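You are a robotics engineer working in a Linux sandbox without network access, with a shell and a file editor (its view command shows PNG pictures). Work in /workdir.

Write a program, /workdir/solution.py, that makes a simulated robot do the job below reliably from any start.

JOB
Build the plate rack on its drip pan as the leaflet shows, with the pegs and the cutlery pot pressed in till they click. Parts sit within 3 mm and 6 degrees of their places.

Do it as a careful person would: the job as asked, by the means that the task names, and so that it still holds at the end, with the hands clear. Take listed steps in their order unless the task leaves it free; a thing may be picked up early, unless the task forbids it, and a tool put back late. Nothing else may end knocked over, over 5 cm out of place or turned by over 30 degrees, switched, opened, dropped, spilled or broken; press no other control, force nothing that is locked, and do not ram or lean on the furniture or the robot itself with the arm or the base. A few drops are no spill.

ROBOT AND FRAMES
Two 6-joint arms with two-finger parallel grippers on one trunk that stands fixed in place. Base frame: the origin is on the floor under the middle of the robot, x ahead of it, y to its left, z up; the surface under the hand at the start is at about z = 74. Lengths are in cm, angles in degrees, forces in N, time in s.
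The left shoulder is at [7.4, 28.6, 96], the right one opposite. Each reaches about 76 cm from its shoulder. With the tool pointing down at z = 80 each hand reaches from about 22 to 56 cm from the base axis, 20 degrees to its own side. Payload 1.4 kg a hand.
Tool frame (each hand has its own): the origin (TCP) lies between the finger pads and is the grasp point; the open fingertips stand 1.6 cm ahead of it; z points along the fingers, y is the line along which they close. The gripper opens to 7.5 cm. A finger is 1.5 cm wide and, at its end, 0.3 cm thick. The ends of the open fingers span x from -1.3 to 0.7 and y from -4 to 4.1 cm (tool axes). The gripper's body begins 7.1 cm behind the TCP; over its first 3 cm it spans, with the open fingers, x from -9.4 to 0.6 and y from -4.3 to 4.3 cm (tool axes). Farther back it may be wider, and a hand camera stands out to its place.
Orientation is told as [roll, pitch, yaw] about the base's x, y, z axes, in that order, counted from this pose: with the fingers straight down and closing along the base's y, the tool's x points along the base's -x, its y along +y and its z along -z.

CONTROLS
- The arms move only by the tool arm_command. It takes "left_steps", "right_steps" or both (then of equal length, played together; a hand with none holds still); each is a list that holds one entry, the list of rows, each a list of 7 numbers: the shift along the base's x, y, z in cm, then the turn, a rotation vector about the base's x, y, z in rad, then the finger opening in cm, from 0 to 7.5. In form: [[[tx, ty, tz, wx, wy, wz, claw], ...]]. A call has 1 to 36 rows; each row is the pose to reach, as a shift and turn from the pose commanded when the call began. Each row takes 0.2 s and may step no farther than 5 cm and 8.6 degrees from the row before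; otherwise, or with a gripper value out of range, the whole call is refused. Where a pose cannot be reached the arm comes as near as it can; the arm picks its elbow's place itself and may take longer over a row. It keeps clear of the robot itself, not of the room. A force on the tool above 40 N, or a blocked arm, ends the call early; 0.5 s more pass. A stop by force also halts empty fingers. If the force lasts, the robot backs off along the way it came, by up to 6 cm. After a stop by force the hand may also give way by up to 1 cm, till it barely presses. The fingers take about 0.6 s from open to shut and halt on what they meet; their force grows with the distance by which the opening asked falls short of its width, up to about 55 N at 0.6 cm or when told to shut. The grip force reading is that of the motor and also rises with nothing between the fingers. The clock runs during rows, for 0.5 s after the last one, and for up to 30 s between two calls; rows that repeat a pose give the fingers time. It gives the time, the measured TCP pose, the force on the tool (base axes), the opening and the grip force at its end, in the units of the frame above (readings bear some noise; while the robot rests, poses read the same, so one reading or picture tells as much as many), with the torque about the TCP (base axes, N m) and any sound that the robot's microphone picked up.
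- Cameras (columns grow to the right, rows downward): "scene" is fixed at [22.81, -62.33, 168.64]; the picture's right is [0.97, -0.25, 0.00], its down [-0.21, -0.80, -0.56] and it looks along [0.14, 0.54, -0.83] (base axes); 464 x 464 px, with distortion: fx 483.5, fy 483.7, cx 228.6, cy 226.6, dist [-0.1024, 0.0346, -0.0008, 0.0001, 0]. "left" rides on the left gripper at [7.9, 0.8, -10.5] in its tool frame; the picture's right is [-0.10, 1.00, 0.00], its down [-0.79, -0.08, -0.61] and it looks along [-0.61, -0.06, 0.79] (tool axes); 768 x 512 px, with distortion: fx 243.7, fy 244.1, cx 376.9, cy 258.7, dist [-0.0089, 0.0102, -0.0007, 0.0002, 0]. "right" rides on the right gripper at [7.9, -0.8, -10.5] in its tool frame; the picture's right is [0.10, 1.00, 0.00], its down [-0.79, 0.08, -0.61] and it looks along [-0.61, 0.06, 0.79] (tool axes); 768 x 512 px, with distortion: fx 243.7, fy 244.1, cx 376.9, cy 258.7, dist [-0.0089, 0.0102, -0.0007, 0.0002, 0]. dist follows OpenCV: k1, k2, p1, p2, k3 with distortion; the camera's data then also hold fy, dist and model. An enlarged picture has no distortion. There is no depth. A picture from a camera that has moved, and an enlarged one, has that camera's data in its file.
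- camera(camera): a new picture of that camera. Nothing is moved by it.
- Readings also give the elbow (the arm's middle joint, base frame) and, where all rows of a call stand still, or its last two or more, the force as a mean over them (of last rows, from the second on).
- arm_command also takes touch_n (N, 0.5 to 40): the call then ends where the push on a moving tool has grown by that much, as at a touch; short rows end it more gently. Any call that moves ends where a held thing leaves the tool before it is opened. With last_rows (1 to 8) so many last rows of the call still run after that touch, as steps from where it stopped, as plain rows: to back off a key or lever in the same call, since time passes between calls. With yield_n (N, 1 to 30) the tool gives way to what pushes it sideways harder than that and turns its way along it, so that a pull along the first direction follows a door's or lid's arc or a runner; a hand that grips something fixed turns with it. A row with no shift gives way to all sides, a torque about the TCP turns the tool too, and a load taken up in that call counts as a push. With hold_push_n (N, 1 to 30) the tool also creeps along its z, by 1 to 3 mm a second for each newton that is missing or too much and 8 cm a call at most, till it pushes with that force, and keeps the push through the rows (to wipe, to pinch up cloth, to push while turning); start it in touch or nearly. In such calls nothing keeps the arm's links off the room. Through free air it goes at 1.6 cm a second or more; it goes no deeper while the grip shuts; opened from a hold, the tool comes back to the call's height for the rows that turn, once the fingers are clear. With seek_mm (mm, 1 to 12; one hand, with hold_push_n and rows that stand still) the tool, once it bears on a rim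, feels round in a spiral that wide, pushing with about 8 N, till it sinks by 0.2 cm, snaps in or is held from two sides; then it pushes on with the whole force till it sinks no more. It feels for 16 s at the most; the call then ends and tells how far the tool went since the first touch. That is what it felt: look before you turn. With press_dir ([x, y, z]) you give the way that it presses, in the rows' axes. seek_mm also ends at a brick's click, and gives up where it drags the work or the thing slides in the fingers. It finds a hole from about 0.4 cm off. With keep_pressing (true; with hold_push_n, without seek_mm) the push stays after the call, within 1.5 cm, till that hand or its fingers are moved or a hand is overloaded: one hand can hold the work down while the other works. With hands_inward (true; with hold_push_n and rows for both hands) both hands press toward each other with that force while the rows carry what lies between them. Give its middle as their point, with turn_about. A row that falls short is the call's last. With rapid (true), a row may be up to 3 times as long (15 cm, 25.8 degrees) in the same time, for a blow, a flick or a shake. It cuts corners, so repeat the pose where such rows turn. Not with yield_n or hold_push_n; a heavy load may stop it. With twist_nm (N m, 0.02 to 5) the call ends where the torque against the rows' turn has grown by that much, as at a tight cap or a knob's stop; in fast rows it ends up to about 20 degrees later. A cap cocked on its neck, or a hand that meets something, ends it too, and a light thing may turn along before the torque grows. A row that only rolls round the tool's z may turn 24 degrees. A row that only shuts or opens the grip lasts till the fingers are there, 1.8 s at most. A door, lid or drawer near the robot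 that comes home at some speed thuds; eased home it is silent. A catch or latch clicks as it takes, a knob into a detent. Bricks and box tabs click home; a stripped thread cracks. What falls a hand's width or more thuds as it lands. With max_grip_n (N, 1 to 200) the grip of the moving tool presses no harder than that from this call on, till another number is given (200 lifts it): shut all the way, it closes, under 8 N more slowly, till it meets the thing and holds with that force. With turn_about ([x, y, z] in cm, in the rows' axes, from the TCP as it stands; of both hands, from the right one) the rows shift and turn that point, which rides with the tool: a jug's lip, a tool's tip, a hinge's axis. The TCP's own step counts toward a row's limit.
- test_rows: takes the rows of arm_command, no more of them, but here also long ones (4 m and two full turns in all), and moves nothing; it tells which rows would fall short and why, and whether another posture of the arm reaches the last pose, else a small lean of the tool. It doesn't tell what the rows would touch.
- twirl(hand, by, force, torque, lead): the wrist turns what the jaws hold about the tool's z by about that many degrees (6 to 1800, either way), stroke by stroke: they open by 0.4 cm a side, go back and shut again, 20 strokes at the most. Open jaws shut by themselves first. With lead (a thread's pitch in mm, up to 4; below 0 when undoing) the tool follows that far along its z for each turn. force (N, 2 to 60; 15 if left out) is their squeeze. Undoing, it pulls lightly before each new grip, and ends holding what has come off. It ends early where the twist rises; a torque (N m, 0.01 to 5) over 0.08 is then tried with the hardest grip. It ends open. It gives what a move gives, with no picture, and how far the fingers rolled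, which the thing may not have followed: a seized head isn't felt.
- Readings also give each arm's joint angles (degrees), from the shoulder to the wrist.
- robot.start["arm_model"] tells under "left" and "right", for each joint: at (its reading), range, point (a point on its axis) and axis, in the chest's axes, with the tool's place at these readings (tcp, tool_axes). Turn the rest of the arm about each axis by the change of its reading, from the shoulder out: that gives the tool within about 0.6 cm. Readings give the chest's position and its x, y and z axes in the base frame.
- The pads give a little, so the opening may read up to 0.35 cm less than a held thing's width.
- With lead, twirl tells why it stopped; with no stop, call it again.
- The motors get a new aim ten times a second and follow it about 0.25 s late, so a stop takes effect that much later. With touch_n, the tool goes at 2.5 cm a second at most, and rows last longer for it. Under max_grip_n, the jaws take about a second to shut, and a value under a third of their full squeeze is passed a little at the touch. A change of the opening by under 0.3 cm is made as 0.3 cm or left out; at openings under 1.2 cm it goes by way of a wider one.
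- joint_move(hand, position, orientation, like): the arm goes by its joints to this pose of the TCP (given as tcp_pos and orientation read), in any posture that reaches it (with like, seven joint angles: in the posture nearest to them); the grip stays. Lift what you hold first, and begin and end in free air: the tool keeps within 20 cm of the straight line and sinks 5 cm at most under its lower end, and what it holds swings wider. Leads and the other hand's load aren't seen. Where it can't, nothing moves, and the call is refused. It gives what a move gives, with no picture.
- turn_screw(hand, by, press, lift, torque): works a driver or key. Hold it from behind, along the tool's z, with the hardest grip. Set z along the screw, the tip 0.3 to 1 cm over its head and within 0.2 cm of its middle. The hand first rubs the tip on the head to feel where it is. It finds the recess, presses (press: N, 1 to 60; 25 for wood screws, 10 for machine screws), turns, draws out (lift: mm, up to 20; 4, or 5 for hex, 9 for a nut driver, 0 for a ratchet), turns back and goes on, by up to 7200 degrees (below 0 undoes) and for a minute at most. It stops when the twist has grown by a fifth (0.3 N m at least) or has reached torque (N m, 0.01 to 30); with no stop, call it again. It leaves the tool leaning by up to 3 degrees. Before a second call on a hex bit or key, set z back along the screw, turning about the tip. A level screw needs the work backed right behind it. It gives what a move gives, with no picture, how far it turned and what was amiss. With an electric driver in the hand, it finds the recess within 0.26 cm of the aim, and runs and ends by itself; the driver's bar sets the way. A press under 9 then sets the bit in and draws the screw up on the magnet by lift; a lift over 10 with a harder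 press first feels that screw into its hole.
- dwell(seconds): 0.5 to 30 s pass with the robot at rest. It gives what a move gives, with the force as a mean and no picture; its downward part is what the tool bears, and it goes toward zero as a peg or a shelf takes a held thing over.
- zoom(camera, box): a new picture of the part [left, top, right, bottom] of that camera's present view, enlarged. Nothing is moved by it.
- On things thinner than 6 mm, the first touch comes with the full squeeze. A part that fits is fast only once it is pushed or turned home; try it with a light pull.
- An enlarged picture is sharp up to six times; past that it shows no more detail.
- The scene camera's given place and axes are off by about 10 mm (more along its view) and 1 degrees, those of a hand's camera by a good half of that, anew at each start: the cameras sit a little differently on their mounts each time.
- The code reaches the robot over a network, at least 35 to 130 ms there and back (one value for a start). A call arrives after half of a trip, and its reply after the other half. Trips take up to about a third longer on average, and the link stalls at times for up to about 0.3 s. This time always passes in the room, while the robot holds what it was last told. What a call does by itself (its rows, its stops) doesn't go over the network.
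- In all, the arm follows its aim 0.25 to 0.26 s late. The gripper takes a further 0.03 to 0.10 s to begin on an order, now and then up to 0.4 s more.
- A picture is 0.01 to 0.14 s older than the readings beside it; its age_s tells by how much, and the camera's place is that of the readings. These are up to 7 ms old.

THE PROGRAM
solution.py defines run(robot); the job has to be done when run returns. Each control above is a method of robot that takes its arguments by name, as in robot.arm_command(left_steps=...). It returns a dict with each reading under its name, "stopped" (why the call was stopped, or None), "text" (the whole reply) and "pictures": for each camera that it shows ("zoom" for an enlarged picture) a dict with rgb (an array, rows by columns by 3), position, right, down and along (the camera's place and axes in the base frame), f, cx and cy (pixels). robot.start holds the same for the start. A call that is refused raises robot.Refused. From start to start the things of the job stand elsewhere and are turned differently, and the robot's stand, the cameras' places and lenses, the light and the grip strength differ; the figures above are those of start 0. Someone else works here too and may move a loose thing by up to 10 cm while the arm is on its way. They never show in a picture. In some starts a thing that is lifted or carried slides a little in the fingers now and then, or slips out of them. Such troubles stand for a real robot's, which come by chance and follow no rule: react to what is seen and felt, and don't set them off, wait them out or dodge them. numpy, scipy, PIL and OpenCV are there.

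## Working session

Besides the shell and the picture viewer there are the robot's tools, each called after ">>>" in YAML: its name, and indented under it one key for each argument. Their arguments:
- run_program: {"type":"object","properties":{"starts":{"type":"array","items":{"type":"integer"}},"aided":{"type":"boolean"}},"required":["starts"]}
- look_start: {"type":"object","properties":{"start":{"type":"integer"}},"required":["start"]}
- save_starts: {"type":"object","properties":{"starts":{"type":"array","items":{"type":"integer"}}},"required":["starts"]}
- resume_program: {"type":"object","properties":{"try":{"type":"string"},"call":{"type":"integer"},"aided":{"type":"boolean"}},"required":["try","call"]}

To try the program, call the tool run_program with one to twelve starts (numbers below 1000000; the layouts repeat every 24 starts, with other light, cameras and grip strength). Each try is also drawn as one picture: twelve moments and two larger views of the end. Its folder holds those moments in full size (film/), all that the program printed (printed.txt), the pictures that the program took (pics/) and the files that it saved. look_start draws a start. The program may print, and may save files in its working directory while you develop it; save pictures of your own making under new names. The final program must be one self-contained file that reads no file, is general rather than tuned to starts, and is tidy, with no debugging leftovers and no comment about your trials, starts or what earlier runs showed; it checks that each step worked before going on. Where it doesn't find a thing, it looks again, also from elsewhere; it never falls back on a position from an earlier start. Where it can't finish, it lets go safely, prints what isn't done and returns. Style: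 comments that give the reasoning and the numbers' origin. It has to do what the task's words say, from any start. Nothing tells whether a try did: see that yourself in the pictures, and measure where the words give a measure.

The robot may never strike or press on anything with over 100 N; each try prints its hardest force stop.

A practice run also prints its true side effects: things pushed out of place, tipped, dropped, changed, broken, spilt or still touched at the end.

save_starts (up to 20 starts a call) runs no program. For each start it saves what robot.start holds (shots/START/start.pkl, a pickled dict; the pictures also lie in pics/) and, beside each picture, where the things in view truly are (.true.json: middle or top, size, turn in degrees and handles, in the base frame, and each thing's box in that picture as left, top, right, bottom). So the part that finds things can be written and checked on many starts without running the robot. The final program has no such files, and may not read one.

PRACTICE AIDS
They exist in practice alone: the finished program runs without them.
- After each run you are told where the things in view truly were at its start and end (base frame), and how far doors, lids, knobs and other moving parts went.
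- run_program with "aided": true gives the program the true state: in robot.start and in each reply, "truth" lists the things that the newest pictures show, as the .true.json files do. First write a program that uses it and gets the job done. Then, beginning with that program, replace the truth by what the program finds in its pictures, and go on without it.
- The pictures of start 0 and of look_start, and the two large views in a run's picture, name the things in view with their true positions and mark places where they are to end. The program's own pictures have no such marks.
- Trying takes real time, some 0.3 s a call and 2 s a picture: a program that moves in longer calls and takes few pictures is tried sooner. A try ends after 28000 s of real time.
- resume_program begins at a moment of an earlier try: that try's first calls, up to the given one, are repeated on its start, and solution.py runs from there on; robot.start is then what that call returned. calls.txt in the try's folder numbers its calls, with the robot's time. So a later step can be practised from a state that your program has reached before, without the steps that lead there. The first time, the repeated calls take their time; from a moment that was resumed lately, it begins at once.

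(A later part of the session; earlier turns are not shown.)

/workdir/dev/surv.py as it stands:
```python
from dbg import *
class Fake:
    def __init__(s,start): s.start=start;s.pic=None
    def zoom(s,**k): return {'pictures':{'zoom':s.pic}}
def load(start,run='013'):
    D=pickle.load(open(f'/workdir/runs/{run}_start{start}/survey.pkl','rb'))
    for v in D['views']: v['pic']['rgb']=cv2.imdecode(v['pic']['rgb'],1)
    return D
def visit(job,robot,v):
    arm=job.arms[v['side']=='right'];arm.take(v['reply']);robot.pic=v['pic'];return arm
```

```bash
cd /workdir && cat src/j_job.py
```

```text
# ---------------------------------------------------------------------------------------------
# The two arms at the table: looking, travelling, taking and passing things
# ---------------------------------------------------------------------------------------------

LEAFLET = Shape(plain=[((-30, 5, 16), (54, 10, 34))])  # with room for its spread, in a frame that leans back
LEAFLET_AT = pose((0, 20, 0), turn([-0.38, 0, 0]))     # from the peg stand
# Moves that may have gone unseen: of a part between the pads (tool axes), and of one that lies about.
# A thing that was moved farther than that counts as missing and is sought anew.
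SLIDE = spread((0.6, 0.05, 0.6), (0.5, 5, 0.5))
NUDGE = spread((0.4, 0.4, 0.05), (0.3, 0.3, 2))
# Poses, in a thing's own frame, at which it looks much the same: a hole or a pin farther on, or end for end.
BY_HOLES = [pose((x, 0, 0)) for x in (-9.75, -4.75, 4.75, 9.75)]
LOOKALIKES = {"foot": [pose((x, 0, 0)) for x in PIN_X[::2]], "plain rail": BY_HOLES,
              "green rail": BY_HOLES + [pose(rotation=yawed(180))], "pot": [pose(POT_HEIGHT * UP, turn([math.pi, 0, 0]))],
              "pan": BY_HOLES[1:3] + [pose((0, y, 0)) for y in PIN_X[::2]]}
# Places to look from, mirrored for the two arms: degrees inward about the shoulder, radius, height,
# lean, and degrees that the camera glances inward. Each spot of the table shows from two or more.
STATIONS = [(35, 27, 100, 12, 0), (45, 30, 93, 20, -30), (40, 35, 101, 25, 20), (35, 24, 97, -12, 0), (15, 35, 101, 25, -25),
            (5, 27, 100, 12, 0), (-10, 22, 97, -12, 0), (-15, 35, 101, 25, 25), (-40, 35, 101, 25, 0), (-45, 24, 97, -5, 0)]


def between_pads(thing, cov):
    """A covariance in the axes of the tool that holds the thing, put into the thing's own."""
    return in_axes(thing.frame).T @ cov @ in_axes(thing.frame)


def framing(thing):
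    return WIDE if thing.kind == "foot" or "rail" in thing.kind else CLOSE


class Bench:
    def __init__(self, robot):
        self.world = World()
        self.arms = [Arm(robot, side, self.world) for side in ("left", "right")]
        self.pan, self.stand = Thing("pan"), Thing("stand")
        self.kit = [self.pan, self.stand] + [Thing(kind) for kind in ("green rail", "plain rail", "plain rail", "foot", "foot", "pot")]
        self.view, self.surveys = None, 0

    def other(self, arm):
        return self.arms[arm is self.arms[0]]

    def held(self, arm):
        return next((thing for thing in self.world.things if thing.holder is arm), None)

    def room(self, *solids, without=None):
        """All that stands on the table, and any further solids. A fixture that is being sought still counts where it was."""
        things = dict.fromkeys([*self.world.things, self.stand, self.pan, *self.pan.riders])
        solids += tuple((thing.shape, thing.frame) for thing in things
                        if thing.frame is not None and not thing.holder and thing is not without)
        leaflet = [(LEAFLET, self.stand.frame @ LEAFLET_AT)] if self.stand.frame is not None else []
        return Room([*solids, *leaflet, (CHEST, pose())])

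    def surroundings(self, arm):
        """The room with the other arm in it, and the balls of this hand and its load."""
        other, load, balls = self.other(arm), self.held(arm), hand_balls(max(arm.width, arm.opening))
        if load:
            own = load.shape.balls()
            balls = np.r_[balls, np.c_[apply(load.frame, own[:, :3]), own[:, 3]]]
        return self.room(arm_solid(other, other.tool, other.width)), balls

    def travel(self, arm, goal, pace=3.5):
        room, balls = self.surroundings(arm)
        arm.follow(room.route(arm, goal, balls), pace)

    def first_free(self, arm, tools, wanted):
        """The first of the tool poses that is in reach and has the wanted clearance, or None."""
        (room, balls), tools = self.surroundings(arm), np.array(tools)
        good = np.isfinite(strain(arm, tools)) & (room.clearance(arm, tools, balls) > wanted)
        return tools[good.argmax()] if good.any() else None

    def park(self, arm):
        way = math.copysign(55, arm.linkage.base[1])
        goal = tool_pose(arm.linkage.base + yawed(way) @ [27, 0, 3], way, 10)
        if norm(gap(goal, arm.tool)) > 6:
            self.travel(arm, goal)

    # -- Looking

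    def look(self, arm, box, watched=(), fingers=False):
        """Take a picture and learn from all that shows in it; returns what did. The rack and the fixtures
        come first, as they tell where the camera is. The watched things may have been moved a little."""
        world, load, astray = self.world, self.held(arm), {thing: NUDGE for thing in watched}
        if load and not HANDLING[load.kind].fills(arm.width):
            raise Missing([load])
        self.view = view = arm.picture(box)
        if fingers:
            world.see_fingers(view)
        view.cover_gripper(arm.mount, arm.width, 0.2)
        order, seen = world.things, []
        for thing in order:
            thing.last_fit = None
            if thing.holder:
                astray[thing] = between_pads(thing, SLIDE)
        # One part of the rack may show a single edge and be fitted to the wrong one, so first all count together.
        if self.pan in order and self.pan.riders:
            if world.see(self.pan, view, astray.pop(self.pan, None), self.pan.riders):
                seen.append(self.pan)
            else:
                order = [thing for thing in order if thing not in (self.pan, *self.pan.riders)]
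        first = [*reversed(self.pan.riders), self.pan, self.stand]
        order.sort(key=lambda thing: first.index(thing) if thing in first else len(first) + bool(thing.holder))
        seen += [thing for thing in order if world.see(thing, view, astray.get(thing))]
        view.eye = arm.eye
        return seen

    def confirm(self, arm, box, *things):
        """Look, and if need be again with less trust in the arm, before giving up on the things' places."""
        for box in (box, WIDE):
            seen = self.look(arm, box, things)
            if all(thing in seen for thing in things):
                return
            arm.unsettle(0.3, 3)
        raise Missing([thing for thing in things if thing not in seen])

    def rule_out_lookalikes(self, thing):
        if thing.kind in LOOKALIKES and self.world.swap_if_better(thing, self.view, LOOKALIKES[thing.kind]):
            raise Failed(f"the {thing.kind} lies otherwise than it seemed")

    def lose(self, thing):
        for member in (thing, *thing.riders):
            self.world.forget(member)
        thing.sought = False

    def survey(self):
        """Look at all of the table, each time from slightly other places. Returns the views,
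        and gives up on the places of the things that mostly didn't show where they should."""
        views, verdicts, aside = [], {thing: [] for thing in self.world.things}, (0, 9, -9)[self.surveys % 3]
        for arm in self.arms:
            self.park(self.other(arm))
            inward = -math.copysign(1, arm.linkage.base[1])
            arm.opening = arm.opening if self.held(arm) else FULL_OPEN
            for count, (azimuth, radius, z, lean, glance) in enumerate(STATIONS):
                x, y, _ = arm.linkage.base + yawed(inward * (azimuth + aside)) @ [radius + abs(aside) / 3, 0, 0]
                tool = self.first_free(arm, [tool_pose([x, y, z + up], inward * (azimuth + glance), lean) for up in (0, 4)], 2.5)
                if tool is not None:
                    self.travel(arm, tool)
                    seen = self.look(arm, WIDE, fingers=not self.surveys and count < 3)
                    views.append(self.view)
                    for thing in verdicts:
                        verdicts[thing] += [thing in seen] if thing.last_fit and not thing.holder else []
        self.surveys += 1
        for thing, shown in verdicts.items():
            if len(shown) > 2 and np.mean(shown) < 0.3 and thing not in self.pan.riders:
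                self.lose(thing)
        return views

    # -- Taking and passing

    def close_on(self, arm, thing, grasp, lying=True):
        """From back along the fingers, go in by sight and shut them on the thing."""
        how = HANDLING[thing.kind]
        arm.opening = how.opening
        arm.tried.append(thing.frame @ grasp)
        self.travel(arm, backed(thing.frame @ grasp, BACK))
        self.confirm(arm, WIDE, thing)
        if lying:
            self.rule_out_lookalikes(thing)
        arm.settle(backed(thing.frame @ grasp, BACK), 0.4)
        if not arm.line(thing.frame @ grasp):
            raise Failed(f"the {thing.kind} is out of the {arm.side} arm's reach")
        self.confirm(arm, framing(thing), thing)
        arm.settle(thing.frame @ grasp, 0.17)
        arm.grip(0)
        if not how.fills(arm.width):
            raise Missing([thing])

    def take(self, arm, thing):
        """The thing now rides with the hand. The pads have centred it and squared it to themselves."""
        self.world.hand_over(thing, arm)
        self.world.loosen([thing], between_pads(thing, spread((0.08, 0.3, 0.08), (2, 0.7, 2))))

    def pick(self, arm, thing, grasp):
        self.park(self.other(arm))
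        self.close_on(arm, thing, grasp)
        thing.origin = thing.frame
        self.take(arm, thing)
        arm.line(raised(arm.tool, LIFT))
        self.confirm(arm, framing(thing), thing)

    def pass_over(self, thing, meeting, grasp):
        giver, taker = thing.holder, self.other(thing.holder)
        self.travel(giver, meeting)
        self.confirm(giver, framing(thing), thing)
        self.world.hand_over(thing, None)
        try:
            self.close_on(taker, thing, grasp, lying=False)
        except Failed:
            self.world.hand_over(thing, giver)
            raise
        self.take(taker, thing)
        giver.grip(HANDLING[thing.kind].opening)
        giver.line(backed(giver.tool, BACK))
        self.park(giver)
        self.confirm(taker, framing(thing), thing)

    def descend(self, thing, frame, reach):
        """Aim the held thing at a pose and then ever lower, by `reach` at most, till it is held up: till
        the arm trails by more than friction explains, or pushes. A harder push would bend the wrist."""
        arm, idle = thing.holder, thing.holder.force[2]
        for depth in np.arange(0, reach, 0.33):
            arm.steer(raised(frame, -depth) @ inv(thing.frame), free=False)
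            if thing.pose[2, 3] > frame[2, 3] - depth + 0.45 or arm.force[2] > idle + 7:
                break
        arm.unsettle(0.5, 2)
        self.world.loosen([thing], between_pads(thing, spread(0.03, 0.2)))

    def let_go(self, thing):
        arm = thing.holder
        if norm(gap(arm.aim, arm.read)[:3]) > 0.25:
            arm.steer(arm.tool, free=False)  # a hand that still pushes would drop as it opens
        self.world.hand_over(thing, None)
        self.world.loosen([thing], spread(0.12, 1))
        arm.grip(HANDLING[thing.kind].opening)
        arm.unsettle(0, 1.5)
        arm.line(backed(arm.tool, BACK))

    def set_down(self, thing):
        """Put a held thing back where it was taken from, or else on the nearest free spot."""
        arm, balls = thing.holder, thing.shape.balls()
        lowest = (apply(thing.pose, balls[:, :3])[:, 2] - balls[:, 3]).min()
        spots = [pose((x, y, TABLE_Z - lowest)) @ thing.pose
                 for x, y in sorted(itertools.product(range(-20, 21, 4), repeat=2), key=norm)]
        tools = raised(np.r_[thing.origin @ HANDLING[thing.kind].spins, spots], LIFT) @ inv(thing.frame)
        tool = self.first_free(arm, tools, 1.0)
        if tool is None:
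            raise Failed(f"there is no room to set the {thing.kind} down")
        rest = raised(tool, -LIFT) @ thing.frame
        self.travel(arm, tool)
        self.look(arm, framing(thing))
        self.descend(thing, raised(rest, 1.8), 3)
        self.let_go(thing)

    def onward(self, giver, kind, grasp, finish, again):
        """The best way to pass a part to the other hand, and if need be and `again` back once more,
        given each arm's cost to finish with each grasp: its cost, meeting pose and the taker's grasp."""
        how, taker = HANDLING[kind], self.other(giver)
        cost, meetings = takeovers(giver, taker, kind, grasp)
        least, rest = cost.min((0, 2)), finish[taker].copy()
        if again and np.isinf(least + rest).all():
            for k in np.argsort(least)[:min(8, np.isfinite(least).sum())]:
                rest[k] = self.onward(taker, kind, how.grasps[k], finish, False)[0]
        cost += rest[:, None]
        for m, k, s in zip(*np.unravel_index(np.argsort(cost, None)[:min(30, np.isfinite(cost).sum())], cost.shape)):
            frame, theirs = meetings[m] @ inv(grasp), how.spins[s] @ how.grasps[k]
            tools = np.array([frame @ theirs, backed(frame @ theirs, BACK), meetings[m], backed(meetings[m], BACK)])
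            room, hand = self.room(arm_solid(giver, meetings[m], how.opening)), hand_balls(how.opening)
            if (room.clearance(taker, tools[:2], hand).min() > 0.3 and self.room().clearance(giver, tools[2:], hand).min() > 2
                    and self.room().distance(np.r_[riding(tools[0], hand), apply(frame, SHAPES[kind].balls()[:, :3])]).min() > 4):
                return cost[m, k, s], meetings[m], theirs
        return np.inf, None, None
```

```bash
cd /workdir && cat src/k_rack.py
```

```text
# ---------------------------------------------------------------------------------------------
# Building the rack
# ---------------------------------------------------------------------------------------------

HOVER = 0.45                                  # cm over the mouth at which a part is lined up
FORCES = (7, 13, 18, 22, 26, 30, 34)          # N; the task gives 6 to 30 for a push fit
CAUGHT = 0.6                                  # cm over its seat from which a pressed part may lift its rail
# Offsets (cm, along and across the view) for further tries at a hole; its chamfer catches 1.5 mm.
TRIES = [(0, 0), (0, 0), (0, 0.16), (0, -0.16), (0.16, 0), (-0.16, 0), (0, 0),
         (0.2, 0.2), (-0.2, -0.2), (0.2, -0.2), (-0.2, 0.2)]
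ATTEMPTS = 7                                  # at one place, counting those that a moved or slipped part spoils
TOLERANCE = 0.3                               # cm, from the task


class Place:
    """Where a part belongs, as a pose in the pan's frame, and the places that it rests on. It meets
    the mouth of its pocket or hole at `mouth` cm over its seat, with the given points of its own."""

    def __init__(self, name, kind, local, bases=()):
        self.name, self.kind, self.local, self.bases, self.thing = name, kind, local, bases, None
        self.pressed = len(bases) == 1
        self.mouth, self.points = [(LUG_HEIGHT, [(-8, 0, 0), (8, 0, 0)]), (TENON, [(0, 0, -TENON)]),
                                   (PIN_HEIGHT, [(-PIN_HOLE_X, 0, 0), (PIN_HOLE_X, 0, 0)])][len(bases)]


def leaflet_places(pan, stand):
    """The leaflet's steps 2 to 8 in order. In a row the far pegs go first, so none is reached over."""
    feet = [Place(f"{side} foot", "foot", pose((x, 0, PAN_FLOOR), yawed(90)))
            for side, x in (("left", -PIN_HOLE_X), ("right", PIN_HOLE_X))]
    rails = [Place(f"{row} rail", kind, pose((0, y, PAN_FLOOR + FOOT[2])), feet)
             for row, kind, y in zip(("back", "middle", "front"), ("plain rail", "plain rail", "green rail"), PIN_X[::-1])]
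    pressed = []
    for rail, kind, holes in zip(rails + rails[2:], ("long peg", "long peg", "short peg", "pot"),
                                 (PEG_HOLE_X, PEG_HOLE_X, PEG_HOLE_X[:3], PEG_HOLE_X[3:])):
        row = [Place(f"{kind} in hole {PEG_HOLE_X.index(x) + 1} of the {rail.name}", kind, rail.local @ pose((x, 0, RAIL[2])), [rail])
               for x in holes]
        pressed += sorted(row, key=lambda place: -norm((pan @ place.local)[:3, 3] - stand))
    return feet + rails + pressed


class Job(Bench):
    def __init__(self, robot):
        super().__init__(robot)
        self.slots, self.places, self.doubtful, self.witness = list(STAND_SLOTS), [], [], None
        self.kit[-1].collar = pose((*RING_AT, RING_TOP))

    # -- Where things are and where they go

    def lost(self):
        return [thing for thing in self.kit if thing not in self.world.things and thing not in self.pan.riders]

    def stock(self, kind):
        """The parts of a kind that are to be had, as things or as slots of the stand, with their poses.
        They come in lots by urgency: one that lies loose on the pan is in the way, so it should be the next."""
        loose = [(thing, thing.pose) for thing in self.world.things if thing.kind == kind and thing not in self.pan.riders]
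        on_pan = [(thing, frame) for thing, frame in loose if (abs((inv(self.pan.frame) @ frame)[:2, 3]) < PAN_HALF).all()]
        standing = [(slot, self.stand.frame @ pose((*slot[1], COLLAR_TOP))) for slot in self.slots if slot[0] == kind]
        return [lot for lot in (on_pan, loose, standing) if lot]

    def gather(self, kind=None):
        """Search the table for the things whose places are unknown. What stays hidden is sought
        again, from elsewhere, if it is a fixture or if no other part of this kind is left."""
        for _ in range(3):
            if not any(thing in (self.pan, self.stand) or not thing.sought or thing.kind == kind and not self.stock(kind)
                       for thing in self.lost()):
                return
            views = self.survey()
            for thing in self.lost():
                before, thing.sought = thing.frame, True
                if not self.still_in_collar(thing, views) and find(self.world, thing, views) and thing is self.pan:
                    self.orient_pan(before)
                if thing is self.stand and before is None:
                    review(self.world, views)
        for fixture in set(self.lost()) & {self.pan, self.stand}:
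            raise Failed(f"the {fixture.kind} cannot be found")

    def still_in_collar(self, thing, views):
        if thing.collar is None or self.stand in self.lost():
            return False
        before = self.world.state()
        self.world.spawn(thing, self.stand, thing.collar, spread(0.04, 1))
        shown = [(self.world.see(thing, view, firm=True), thing.last_fit is not None) for view in replay(views)]
        if sum(seen for seen, _ in shown) < max(3, sum(expected for _, expected in shown) / 2):
            self.world.revert(before)
        return thing in self.world.things

    def orient_pan(self, before):
        """The pan looks the same both ways round. The green rail goes on the side of the arm that
        fetches the short pegs, or stays where it is, and what was built rides along."""
        ways = [self.pan.frame, self.pan.frame @ pose(rotation=yawed(180))]
        holes = [(x, PIN_X[0], 0) for x in PEG_HOLE_X[:3]]
        self.pan.frame = min(ways, key=lambda way: -way[:3, 0] @ before[:3, 0] if self.pan.riders
                             else norm(apply(way, holes) - self.arms[1].linkage.base).max())
        for rider in self.pan.riders:
            self.world.spawn(rider, self.pan, inv(before) @ rider.frame, spread((0.12, 0.12, 0.02), 0.4))

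    def goal(self, place, height=0.0):
        """The pose for a part at this height over its seat, going by the parts that it rests on."""
        asked = [base.thing.frame @ inv(base.local) @ place.local for base in place.bases] or [self.pan.frame @ place.local]
        frame = asked[0]
        if len(asked) == 2:
            left, right = (apply(frame, point) for frame, point in zip(asked, place.points))
            frame = pose((left + right) / 2, yawed(yaw_of(right - left)))
        return raised(aligned(frame, 2, UP), height)

    def offsets(self, place, thing):
        return apply(thing.pose, place.points) - apply(self.goal(place), place.points)

    def height(self, place, thing):
        return self.offsets(place, thing)[:, 2].max()

    # -- Getting a part into a hand that can fit it

    def finishing(self, place, without=None):
        """For each arm, the cost of fitting a part with each grasp."""
        how, room = HANDLING[place.kind], self.room(without=without)
        return {arm: stances(arm, room, place.kind, self.goal(place), how.grasps)[0] + how.fitting for arm in self.arms}

    def best_of(self, place, lot):
        """The arm, the part and the grasp that serve this place best, or None."""
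        how, options = HANDLING[place.kind], []
        finish = self.finishing(place, lot[0][0] if len(lot) == 1 else None)
        for arm, (source, frame) in itertools.product(self.arms, lot):
            costs, spins = stances(arm, self.room(), place.kind, frame, how.grasps)
            options += [(costs[k] + how.carrying[k], finish[arm][k], arm, source, spins[k] @ how.grasps[k])
                        for k in np.flatnonzero(np.isfinite(costs))]
        # Plans with a hand-over take long to work out, so only the easiest grasps are followed up.
        options.sort(key=lambda option: option[0])
        best = min(options, key=lambda option: sum(option[:2]), default=(np.inf, np.inf))
        for batch, again, beyond in ((options[:8], False, 2 * HAND_OVER), (options[8:30], False, np.inf), (options[:8], True, np.inf)):
            for cost, _, arm, source, grasp in batch:
                if sum(best[:2]) >= beyond:
                    rest = self.onward(arm, place.kind, grasp, finish, again)[0]
                    best = min(best, (cost, rest, arm, source, grasp), key=lambda option: sum(option[:2]))
        return best[2:] if np.isfinite(best[1]) else None

    def choose(self, place):
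        for lot in self.stock(place.kind):
            best = self.best_of(place, lot)
            if best:
                arm, source, grasp = best
                return arm, source if isinstance(source, Thing) else self.single_out(source), grasp
        raise Failed(f"no hand can bring a {place.kind} to its place")

    def single_out(self, slot):
        """A peg that is about to be taken becomes a thing of its own."""
        self.slots.remove(slot)
        self.stand.shape = stand_shape(self.slots)
        peg = Thing(slot[0])
        peg.collar = pose((*slot[1], COLLAR_TOP))
        self.kit.append(peg)
        return self.world.spawn(peg, self.stand, peg.collar, spread(0.04, 1))

    def fetch(self, place):
        """A part for this place, held so that it can be fitted, and its frame turned to suit."""
        thing = next((thing for thing in self.world.things if thing.holder), None)
        if not thing:
            arm, thing, grasp = self.choose(place)
            self.pick(arm, thing, grasp)
        how = HANDLING[place.kind]
        for _ in range(3):
            grasp = inv(thing.frame)
            (cost,), (spin,) = stances(thing.holder, self.room(), place.kind, self.goal(place), grasp[None], 0.5)
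            cost, passed = cost if how.fits(grasp) else np.inf, np.inf
            if cost > 2 * HAND_OVER:
                passed, meeting, theirs = self.onward(thing.holder, place.kind, grasp, self.finishing(place), np.isinf(cost))
            if cost < passed:
                thing.frame = thing.frame @ inv(spin)
                return thing
            if np.isinf(passed):
                break
            self.pass_over(thing, meeting, theirs)
        self.set_down(thing)
        raise Failed(f"the {place.kind} could not be brought to its place as it was held")

    # -- Fitting it

    def post_witness(self, place, thing):
        """The holder's camera can't tell how far off a pressed part is or how it leans toward it, so the other
        hand's camera watches from the side: from as low and as square to the first as gives a clear view."""
        arm, other, seat = thing.holder, self.other(thing.holder), self.goal(place)
        target, tools = seat[:3, 3] + 3 * UP, []
        for aside, lean, distance in itertools.product(range(-42, 43, 7), (12, 22, 32, 42, 50), (24, 29, 35)):
            tool = tool_pose((0, 0, 0), yaw_of(target - other.linkage.base) + aside, lean)
            tools.append(pose(target - apply(tool @ other.mount, distance * unit(np.array(AFAR_RAY)))) @ tool)
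        tools, work = np.array(tools), seat @ inv(thing.frame)
        room = self.room(*[arm_solid(arm, tool, arm.width) for tool in (arm.tool, work, backed(work, BACK))])
        cost = strain(other, tools) / 4 + 2 * tightness(room.clearance(other, tools, hand_balls(FULL_OPEN)) - 2)
        points = apply(seat, [(x, y, z) for x, y in ((0.7, 0), (-0.7, 0), (0, 0.7), (0, -0.7)) for z in (0.1, 0.6, 1.5, 3, 5)])
        solids = self.world.solids((thing, arm, other)) + [(arm.shape, inv(work))]
        for k in np.flatnonzero(np.isfinite(cost)):
            eye = (tools[k] @ other.mount)[:3, 3]
            shown = 1 - np.any([solid.hides(apply(back, points), apply(back, eye)) for solid, back in solids], 0).mean()
            square = abs(np.cross(unit(target - eye), unit((target - arm.eye[:3, 3]) * [1, 1, 0]))[2])
            cost[k] += norm(target - eye) / 60 - 3 * shown ** 2 * square
        if np.isfinite(cost.min()):
            other.opening = FULL_OPEN
            self.travel(other, tools[cost.argmin()])
            return other
        return None

    def look_at(self, place, thing):
        """Look at the part together with what it goes on."""
        self.confirm(thing.holder, framing(thing), thing, self.pan, *[base.thing for base in place.bases if place.pressed])
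        if self.witness:
            self.look(self.witness, AFAR)

    def line_up(self, place, thing, aside):
        """Bring the part over the mouth, by sight. Each step lands 0.6 mm off by chance, so the demand eases."""
        for within in (0.07, 0.1, 0.1, 0.12, 0.15, 0.2):
            self.look_at(place, thing)
            over = pose(aside) @ self.goal(place, place.mouth + HOVER)
            if norm((apply(thing.pose, place.points) - apply(over, place.points)) * [1, 1, 0.25]).max() < within:
                return
            thing.holder.steer(over @ inv(thing.frame))

    def lower(self, place, thing, aside):
        """Tells whether the part went in: a loose one to its seat, a pressed one past the mouth."""
        self.descend(thing, pose(aside) @ self.goal(place, place.mouth - 0.5), place.mouth + 0.5)
        self.look_at(place, thing)
        if place.pressed:
            return thing.holder.clicks > 0 or self.height(place, thing) < place.mouth - 0.1
        return abs(self.offsets(place, thing)[:, 2]).max() < 0.28

    def press(self, place, thing, aside):
        """Push harder and harder, keeping the part upright over its hole, and tell whether it clicked.
        On the rim a hard push would twist it out of the fingers, so that waits till the tenon is in."""
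        arm = thing.holder

        def push(force, height):
            arm.push(pose(aside) @ self.goal(place, height) @ inv(thing.frame), force, thing.pose[:3, 3])

        try:
            for force in FORCES:
                if arm.clicks or self.height(place, thing) > place.mouth - min(0.35, force / 70):
                    break
                push(force, self.height(place, thing))
                arm.unsettle(0.7, 2)
                if not arm.clicks:
                    self.world.loosen([thing], between_pads(thing, spread((0.05, 0.02, 0.05), (0.2, 1.5, 0.2))))
                    self.look_at(place, thing)
        except Failed as trouble:
            print(f"{place.name}: {trouble}")
        push(0, 0 if arm.clicks else self.height(place, thing))
        return arm.clicks > 0

    def back_off(self, place, thing):
        """The part stood on the rim. That tells how far from the camera it is, which pictures tell poorly."""
        arm, offsets = thing.holder, self.offsets(place, thing)
        point, short = apply(thing.pose, place.points)[offsets[:, 2].argmax()], place.mouth - offsets[:, 2].max()
        self.world.loosen([thing], between_pads(thing, SLIDE / 16))
        if abs(short) < 0.6 and not self.witness:
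            self.world.assume(thing, place.bases[0].thing if place.pressed else self.pan, point, [short], 0.08 ** 2, axes=[2])
        self.jostle()
        arm.steer(raised(arm.tool, place.mouth + HOVER - self.offsets(place, thing)[:, 2].min()))

    def jostle(self):
        """A touch may have moved the pan, the rack in its pockets, and each part within its play."""
        self.world.loosen([self.pan, *self.pan.riders], spread((0.04, 0.04, 0), (0, 0, 0.15)))
        if self.pan.riders:
            self.world.loosen(self.pan.riders, spread((0.06, 0.06, 0), (0, 0, 0.15)))
        for rider in self.pan.riders:
            self.world.loosen([rider], spread((0.025, 0.025, 0.01), 0.08))

    def fit(self, place, thing):
        arm, held = thing.holder, inv(thing.frame)
        inward = unit((arm.linkage.base - self.goal(place)[:3, 3]) * [1, 1, 0])
        above = [pose(back * inward) @ self.goal(place, up) @ held for up, back in ((7, 0), (7, 3), (6, 6), (4.5, 2))]
        start = self.first_free(arm, above, 1.5)
        arm.tried.append(self.goal(place) @ held)
        self.travel(arm, self.goal(place, LIFT) @ held if start is None else start)
        self.confirm(arm, WIDE, thing, self.pan)
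        if len(self.pan.riders) > 2:
            self.rule_out_lookalikes(self.pan)
        self.witness = self.post_witness(place, thing) if place.pressed else None
        if self.witness:
            self.look(self.witness, AFAR)
        self.travel(arm, self.goal(place, place.mouth + HOVER + 0.1) @ inv(thing.frame), 1.5)
        arm.clicks, caught = 0, False
        for along, across in TRIES:
            aside = yawed(yaw_of(thing.pose[:3, 3] - arm.eye[:3, 3])) @ [along, across, 0]
            if not caught:
                self.line_up(place, thing, aside)
            if (caught or self.lower(place, thing, aside)) and (not place.pressed or self.press(place, thing, aside * caught)):
                break
            # What is caught in its hole stays there, and is rocked a little for the next push.
            caught = place.pressed and self.height(place, thing) < CAUGHT
            if not caught:
                self.back_off(place, thing)
        else:
            if not caught:
                raise Failed(f"the {place.name} does not go in")
            self.doubtful.append(place)
        try:
            self.let_go(thing)
        finally:
            self.jostle()
            if place.pressed:
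                self.fasten(place, thing)
        if not place.pressed:
            self.accept(place, thing, arm)

    def accept(self, place, thing, arm):
        """A loose part that is seen to lie in its place rides with the pan from now on."""
        self.confirm(arm, WIDE, thing)
        miss = self.offsets(place, thing)
        if abs(miss[:, 2]).max() > 0.25 or norm(miss).max() > TOLERANCE + 0.1:
            raise Failed(f"the {place.name} is not seated")
        play = in_axes(thing.frame) @ spread((0.12, 0.1, 0.04), (0.3, 0.15, 0.6)) @ in_axes(thing.frame).T
        self.world.assume(thing, self.pan, thing.frame[:3, 3], gap(self.goal(place), thing.frame), play)
        self.pan.riders.append(thing)
        place.thing = thing

    def fasten(self, place, thing):
        """A part that has clicked in is one piece with its rail. It may lean a few degrees, so only its foot is looked for."""
        rail = place.bases[0]
        self.world.forget(thing)
        self.kit.remove(thing)
        rail.thing.shape = rail.thing.shape.bearing(thing.shape, *(inv(rail.local) @ place.local)[:3, 3], RAIL[2] + 2)
        place.thing = thing

    # -- The whole

    def recover(self, trouble, put_back):
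        """Get the hands clear, and give up on the places of what has gone missing or left a hand."""
        lost = [thing for thing in getattr(trouble, "things", ()) if not thing.holder]
        for arm in self.arms:
            load = self.held(arm)
            if load and HANDLING[load.kind].fills(arm.width):
                self.world.loosen([load], between_pads(load, 4 * SLIDE))
            elif load:
                lost.append(load)
        for thing in {self.pan if thing in self.pan.riders else thing for thing in lost}:
            self.lose(thing)
        for arm in sorted(self.arms, key=lambda arm: self.held(arm) is not None):
            arm.load = np.zeros(6)
            if not self.held(arm) and arm.opening < 1:
                arm.grip(min(FULL_OPEN, arm.width + 2))
            room, balls = self.surroundings(arm)
            if room.clearance(arm, arm.tool[None], balls)[0] < 2 or arm.tool[2, 3] < TABLE_Z + 18:
                arm.line(raised(arm.tool, LIFT) if self.held(arm) else backed(arm.tool, BACK))
        for load in filter(None, map(self.held, self.arms if put_back else ())):
            self.set_down(load)

    def insist(self, name, action, times):
        """Try an action up to so many times, clearing up after each failure. Tells whether it worked.
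        A part that keeps failing is put back, to be looked at and taken anew."""
        trouble = None
        for count in range(times):
            try:
                if trouble:
                    self.recover(trouble, put_back=count % 3 == 0)
                action()
                return True
            except (Failed, self.arms[0].robot.Refused) as error:
                trouble = error
                print(f"{name}: {trouble}")
        return False

    def plan(self):
        self.gather()
        self.places = leaflet_places(self.pan.frame, self.arms[1].linkage.base)

    def fill(self, place):
        if not place.thing:
            self.gather(place.kind)
            self.fit(place, self.fetch(place))
        for arm in self.arms:
            arm.tried = []

    def clear_off(self):
        """Set down what is still held and take the hands away."""
        if any(map(self.held, self.arms)) or not all(place.thing for place in self.places):
            self.recover(None, put_back=True)
        for arm in self.arms:
            self.park(arm)

    def inspect(self):
        """From above and from both sides: does each part show in its place, with the hands off?"""
        shown = set()
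        for arm in self.arms:
            toward = (self.pan.frame[:3, 3] - arm.linkage.base) * [1, 1, 0]
            tool = self.first_free(arm, [tool_pose(self.pan.frame[:3, 3] - back * unit(toward) + 24 * UP, yaw_of(toward), lean)
                                         for back, lean in ((0, 0), (5, 12), (10, 25), (15, 35))], 2.5)
            if tool is not None:
                self.travel(arm, tool)
                self.jostle()
                seen = self.look(arm, WIDE, [self.pan])
                shown.update(place for place in self.places if self.sits(place, seen))
                self.park(arm)
        self.doubtful = [place for place in self.places if place not in shown or place in self.doubtful]

    def sits(self, place, seen):
        if not place.pressed:
            return place.thing in seen and norm(self.offsets(place, place.thing)).max() < TOLERANCE
        part = Thing(place.kind, self.goal(place))
        fit = self.view.fit(self.world.outline(self.view, part), part.frame, spread(0.05, 2))
        return fit is not None and fit.support > ENOUGH


def run(robot):
    job = Job(robot)
    built = job.insist("looking round", job.plan, 3) and all(
        job.insist(place.name, lambda: job.fill(place), ATTEMPTS) for place in job.places)
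    if not job.insist("clearing off", job.clear_off, 3):
        print("Not done: the hands could not be taken clear.")
    if not built:
        print("Not done:", ", ".join(place.name for place in job.places if not place.thing) or "the whole rack")
    elif not job.insist("the last look", job.inspect, 2) or job.doubtful:
        print("All parts were fitted, but not seen in place at the end:", ", ".join(place.name for place in job.doubtful) or "the rack")
    else:
        print("The rack is built.")
```

```bash
cd /workdir && cat dev/hooks.py dev/build.py dev/layouts.py dev/lg
```

```text
# ======================================================================= development hooks
import os, re, copy, traceback, pickle, time, io
np.set_printoptions(precision=2, suppress=True, linewidth=170)
LOG = open('log.txt', 'w'); CALLS = []
def say(*a): print(*a, file=LOG, flush=True)
def deg(s): return s * [1, 1, 1, 57.3, 57.3, 57.3]
class Tap:
    def __init__(s, r, n=0): s.r = r; s.start = r.start; s.Refused = r.Refused; s.n = n; s.truth = r.start.get('truth'); s.t = 0
    def __getattr__(s, name):
        def call(**k):
            out = getattr(s.r, name)(**k); s.n += 1; s.truth = out.get('truth') or s.truth; s.t = out.get('t', s.t)
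            CALLS.append((name, k, {a: b for a, b in out.items() if a != 'pictures'}))
            for p in (out.get('pictures') or {}).values(): s.pic = p
            snd = [l for l in out['text'].split('\n') if re.search('sound|heard|click|thud|short|slid|slip|reach', l)]
            if out.get('stopped') or snd: say(f'  [{s.n}] STOP/SOUND', out.get('stopped'), snd)
            return out
        return call
class Pk(pickle.Pickler):
    def persistent_id(s, o):
        if isinstance(o, Tap): return ('tap',)
        if isinstance(o, View): return ('view',)
        if isinstance(o, type) and globals().get(o.__name__) is o and o.__module__ == Thing.__module__: return ('class', o.__name__)
        if isinstance(o, Shape):
            for k, v in SHAPES.items():
                if v is o: return ('shape', k)
def dumps(o):
    f = io.BytesIO(); Pk(f, 2).dump(o); return f.getvalue()
def loads(b, robot=None):
    class U(pickle.Unpickler):
        def persistent_load(s, p): return {'tap': lambda: robot, 'view': lambda: None, 'class': lambda: globals()[p[1]], 'shape': lambda: SHAPES[p[1]]}[p[0]]()
    return U(io.BytesIO(b)).load()
def draw(world, view, things=None):
    im = view.rgb.copy()
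    for t in things or world.things:
        rows = world.outline(view, t)(t.pose)
        for p in view.project(apply(t.pose, rows[:, :3])): cv2.circle(im, tuple(int(x) for x in np.round(p * 4)), 3, (255, 0, 0) if t.holder else (0, 0, 255), -1, cv2.LINE_AA, 2)
    return im
def brief(x):
    if isinstance(x, Arm): return x.side
    if isinstance(x, Thing): return x.kind
    if isinstance(x, Place): return x.name
    if isinstance(x, np.ndarray) and x.shape == (4, 4): return f'{x[:3, 3].round(1)}z{x[:3, 2].round(2)}'
    if isinstance(x, tuple): return '(' + ' '.join(map(brief, x)) + ')'
    if isinstance(x, (dict, list)): return '..'
    return str(x)
def install(tap):
    os.makedirs('look', exist_ok=True); os.makedirs('snap', exist_ok=True); look = Bench.look; see = World.see; line = []
    def see2(self, thing, view, astray=None, riders=(), firm=False):
        ok = see(self, thing, view, astray, riders, firm); f = thing.last_fit
        if f: line.append(f'{"RK" if riders else thing.kind[:2]}{"*" if thing.holder else ""}{"+" if ok else "-"}{f.support*100:.0f}/{f.marks*100:.0f}:{norm(f.step[:3]):.2f}{"!" if f.surprise > GATE else ""}')
        return ok
    def look2(self, arm, *a, **k):
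        del line[:]; pre = dumps(self); out = look(self, arm, *a, **k); n = tap.n
        say(f'  [{n}] look {arm.side[0]}', ' '.join(line))
        cv2.imwrite(f'look/{n:04d}.jpg', draw(self.world, self.view)[:, :, ::-1], [1, 88])
        pic = dict(tap.pic); pic['rgb'] = cv2.imencode('.jpg', pic['rgb'], [1, 96])[1]
        pickle.dump(dict(pre=pre, post=dumps(self), pic=pic, side=arm.side, truth=tap.truth, args=dumps((a, k))), open(f'look/{n:04d}.pkl', 'wb'))
        return out
    Bench.look = look2; World.see = see2
    def trace(cls, name, snap=False, after=None):
        old = getattr(cls, name)
        def new(self, *a, **k):
            name in ('line_up', 'lower', 'press', 'back_off', 'accept') or say(f'[{tap.n}] t{tap.t:.0f} {name}', *map(brief, a)); t0 = time.process_time()
            if snap:
                open(f'snap/{tap.n:04d}_{name}.pkl', 'wb').write(dumps(self)); pickle.dump(CALLS, open('calls.pkl', 'wb'))
            out = old(self, *a, **k); dt = time.process_time() - t0
            if out is not None or after: say(f'   {name} ->', brief(out), after(self, *a) if after else '', f'cpu {dt:.0f}' if dt > 5 else '')
            return out
        setattr(cls, name, new)
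    off = lambda self, place, thing, *a: str(self.offsets(place, thing).round(2).tolist()) + f' tilt {angle_between(thing.pose[:3, 2], UP):.1f} F {thing.holder.force if thing.holder else ""}'
    trace(Job, 'fetch', True); trace(Job, 'fit', True, off); trace(Job, 'choose'); trace(Job, 'post_witness', False, lambda self, place, thing: brief(self.other(thing.holder).tool)); trace(Job, 'recover', True); trace(Job, 'inspect', True); trace(Bench, 'set_down', True); trace(Bench, 'lose'); trace(Bench, 'survey', True)
    trace(Bench, 'pick', False, lambda self, arm, thing, grasp: f'inhand {deg(gap(inv(thing.frame), grasp))} w {arm.width}')
    trace(Bench, 'pass_over', True, lambda self, thing, m, grasp: f'inhand {deg(gap(inv(thing.frame), grasp))} w {thing.holder.width}')
    for name in 'line_up', 'lower', 'press', 'back_off', 'accept': trace(Job, name, False, off)
    push = Arm.push
    def push2(self, tool, force, through):
        push(self, tool, force, through); say(f'  [{tap.n}] push {force} miss {deg(gap(self.tool, tool))} F {self.force}')
    Arm.push = push2
    steer = Arm.steer
    def steer2(self, tool, free=True):
        m0 = gap(self.tool, tool)[:3]; steer(self, tool, free)
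        if not self.load.any(): say(f'  [{tap.n}] steer{"" if free else "*"} {m0} -> {gap(self.tool, tool)[:3]} F {self.force} play {np.degrees(self.errors[6]):.2f}')
    Arm.steer = steer2
    swap = World.swap_if_better
    def swap2(self, thing, view, l):
        out = swap(self, thing, view, l)
        if out: say('  SWAPPED', thing.kind, brief(thing.frame))
        return out
    World.swap_if_better = swap2
    recover = Job.recover; tap.troubles = 0
    def recover2(self, *a, **k):
        tap.troubles += 1
        if tap.troubles > OPT.get('troubles', 99) or time.time() > T0 + 60 * OPT.get('minutes', 999): raise KeyboardInterrupt
        return recover(self, *a, **k)
    Job.recover = recover2
    fetch = Job.fetch
    def fetch2(self, place):
        if time.time() > T0 + 60 * OPT.get('minutes', 999): raise KeyboardInterrupt
        return fetch(self, place)
    Job.fetch = fetch2
    places = leaflet_places
    globals()['leaflet_places'] = lambda *a: [p for p in places(*a) if not p.pressed or re.search(OPT.get('only', ''), p.name)]
    old_find = find
    def find2(world, thing, views):
        t0 = time.process_time(); ok = old_find(world, thing, views); say('  find', thing.kind, ok, brief(thing.frame), f'yaw {yaw_of(thing.frame[:, 0]):.0f}' if ok else '', f'cpu {time.process_time() - t0:.0f}'); return ok
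    globals()['find'] = find2
real_run = run; T0 = time.time()
def run(robot):
    RESUME = OPT.get('resume'); tap = Tap(robot, int(os.path.basename(RESUME)[:4]) if RESUME else 0); install(tap)
    try:
        if RESUME:
            job = loads(open(RESUME, 'rb').read(), tap); Job.__new__ = lambda cls, *a: job if a else object.__new__(cls); Job.__init__ = lambda *a: None
            if job.places: Job.plan = lambda self: None
        real_run(tap)
    except BaseException:
        say(traceback.format_exc()); print(traceback.format_exc()[-500:])
    pickle.dump(CALLS, open('calls.pkl', 'wb')); print('end', tap.n, 'calls', round(tap.t), 's', round((time.time() - T0) / 60), 'min')
import sys,glob
src=''.join(open(f).read() for f in sorted(glob.glob('/workdir/src/[a-z]_*.py')))
mode=sys.argv[1];opt=dict(a.split('=',1) for a in sys.argv[2:]);opt={k:int(v) if v.isdigit() else v for k,v in opt.items()}
if 'resume' in opt: opt['resume']=glob.glob('/workdir/'+opt['resume'])[0]
if mode!='final':
    src+=open('/workdir/dev/hooks.py').read()+f'OPT={opt!r}\n'
open('/workdir/solution.py','w').write(src);compile(src,'s','exec');print(mode,len(src.splitlines()),'lines',opt)
from surv import *
class Sim:
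    """perfect kinematic robot"""
    def __init__(s,start):
        s.start=dict(start,pictures=pickle.load(open('/workdir/shots/1/start.pkl','rb'))['pictures']);s.Refused=ZeroDivisionError;s.T={k:pose(start[k+'_tcp_pos'],Rotation.from_euler('xyz',start[k+'_orientation'],degrees=True).as_matrix()@FINGERS_DOWN) for k in('left','right')};s.w={'left':7.5,'right':7.5};s.rows=0;s.holdw=1
    def arm_command(s,**k):
        for side in s.T:
            if side+'_steps' in k:
                rows=np.array(k[side+'_steps'][0]);P=[pose()]+[pose(r[:3],turn(r[3:6])) for r in rows];s.rows+=len(rows)+2.5
                for a,b in zip(P,P[1:]): g=gap(b,a);assert norm(g[:3])<5 and norm(g[3:])<.15,g
                assert len(rows)<=36
                s.T[side]=nudged(s.T[side],rows[-1,:6]);s.w[side]=max(rows[-1,6],s.holdw)
        out={'text':'','stopped':None}
        for side,T in s.T.items():
            out.update({side+'_tcp_pos':T[:3,3],side+'_orientation':Rotation.from_matrix(T[:3,:3]@FINGERS_DOWN).as_euler('xyz',degrees=True),side+'_grip_width':s.w[side],side+'_ft_force':[0,0,0]})
        return out
def desc(g): return f'x{g[0,3]:.0f}z{g[2,3]:.1f}l{math.degrees(math.acos(-g[2,2])):.0f}'
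class Dry(Job):
    def gather(s,*a): pass
    def inspect(s): pass
    def look(s,arm,box,watched=(),fingers=False): s.view=None;arm.robot.rows+=6;return s.world.things
    def close_on(s,arm,thing,grasp,**k):
        arm.robot.holdw=max(HANDLING[thing.kind].widths)-.1;s.log.append(f'{thing.kind[0]}:{arm.side[0].upper()}{desc(grasp)}');super().close_on(arm,thing,grasp)
    def press(s,place,thing,aside): thing.holder.line(s.goal(place)@inv(thing.frame));thing.holder.clicks=1;return True
    def lower(s,place,thing,aside): thing.holder.line(s.goal(place)@inv(thing.frame));return True
    def post_witness(s,place,thing):
        o=super().post_witness(place,thing)
        if not o: s.log.append('NOWITNESS');return
        t=s.goal(place)[:3,3]+3*UP;a,b=t-o.eye[:3,3],t-thing.holder.eye[:3,3];s.wit.append(f'{abs(wrap(yaw_of(a)-yaw_of(b))):.0f}/{angle_between(a,UP)-90:.0f}/{norm(a):.0f}');return o
    def pass_over(s,*a): s.log.append('=>');super().pass_over(*a)
    def recover(s,t,put_back=False): s.log.append(f'TROUBLE {t}');raise t
World.swap_if_better=lambda *a:False
def layout(s,rng=None):
    D=load(s);job=Dry(Sim(D['start']));job.log=[];job.wit=[];w=job.world;tr=truth_things(D['truth'])
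    T=pickle.load(open(f'/workdir/tmp/pot{s}.pkl','rb'))[0];T=aligned(T,2,unit(T[:3,2]*[1,1,0]));T[2,3]=76.9+.8*(s not in(0,2,3,4));tr.append(('pot',T,0))
    for t in job.kit:
        i=[k for k,_,_ in tr].index(t.kind);t.frame=tr.pop(i)[1]
        for a in job.arms: a.given_mount=pose((7.9,0,-10.5),np.array([[0,1,0],[-.79,0,-.61],[-.61,0,.79]]).T)
        if t.kind in('foot','plain rail','green rail'): t.frame[2,3]=max(t.frame[2,3],74)
        w.enter(t,spread(.1,.5))
    if rng is not None:
        shift=pose((*rng.uniform(-4,4,2),0))
        for t in job.kit: t.frame=shift@t.frame
        pot=job.kit[-1]
        for _ in range(200):
            c=apply(job.stand.frame,(*rng.uniform([-35,-15],[22,25]),0));F=pose((*c[:2],77.7),yawed(rng.uniform(0,360)))@pose((-4.2,0,0),turn([0,math.pi/2,0]))
            if 22<c[0]<60 and c[1]>-55 and job.room(without=pot).distance(apply(F,np.linspace((0,0,1),(0,0,7.4),6))).min()>2.85: pot.frame=F;break
        g=job.kit[2]
        if rng.random()<.4: g.frame=g.frame@pose(rotation=yawed(180))
    job.orient_pan(None)
    return job
if __name__=='__main__':
    for s in map(int,sys.argv[1:]):
        job=layout(s%12,np.random.default_rng(s) if s>11 else None);t0=time.time()
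        try: job.plan();[job.fill(p) for p in job.places];job.clear_off()
        except Failed as e: job.log.append(f'FAILED {e}')
        f=lambda T,k=0:f'({T[0,3]:.0f},{T[1,3]:.0f},{yaw_of(T[:,k]):.0f})'
        print(s,f(job.pan.frame),' '.join(x for i,x in enumerate(job.log) if x[0] not in 'ls' or int(x[-2:].replace('l',''))>45),'cpu',round(time.time()-t0),'t',round(job.arms[0].robot.rows*.2),'\n   ',*job.wit,flush=True)
#!/bin/bash
# lg run [from [to]] : compact log
awk -v a=${2:-0} -v b=${3:-99999} '{ if (match($0,/\[[0-9]+\]/)) n=substr($0,RSTART+1,RLENGTH-2)+0; if (n>=a && n<=b) print }' /workdir/runs/*$1/log.txt | cut -c1-190
```

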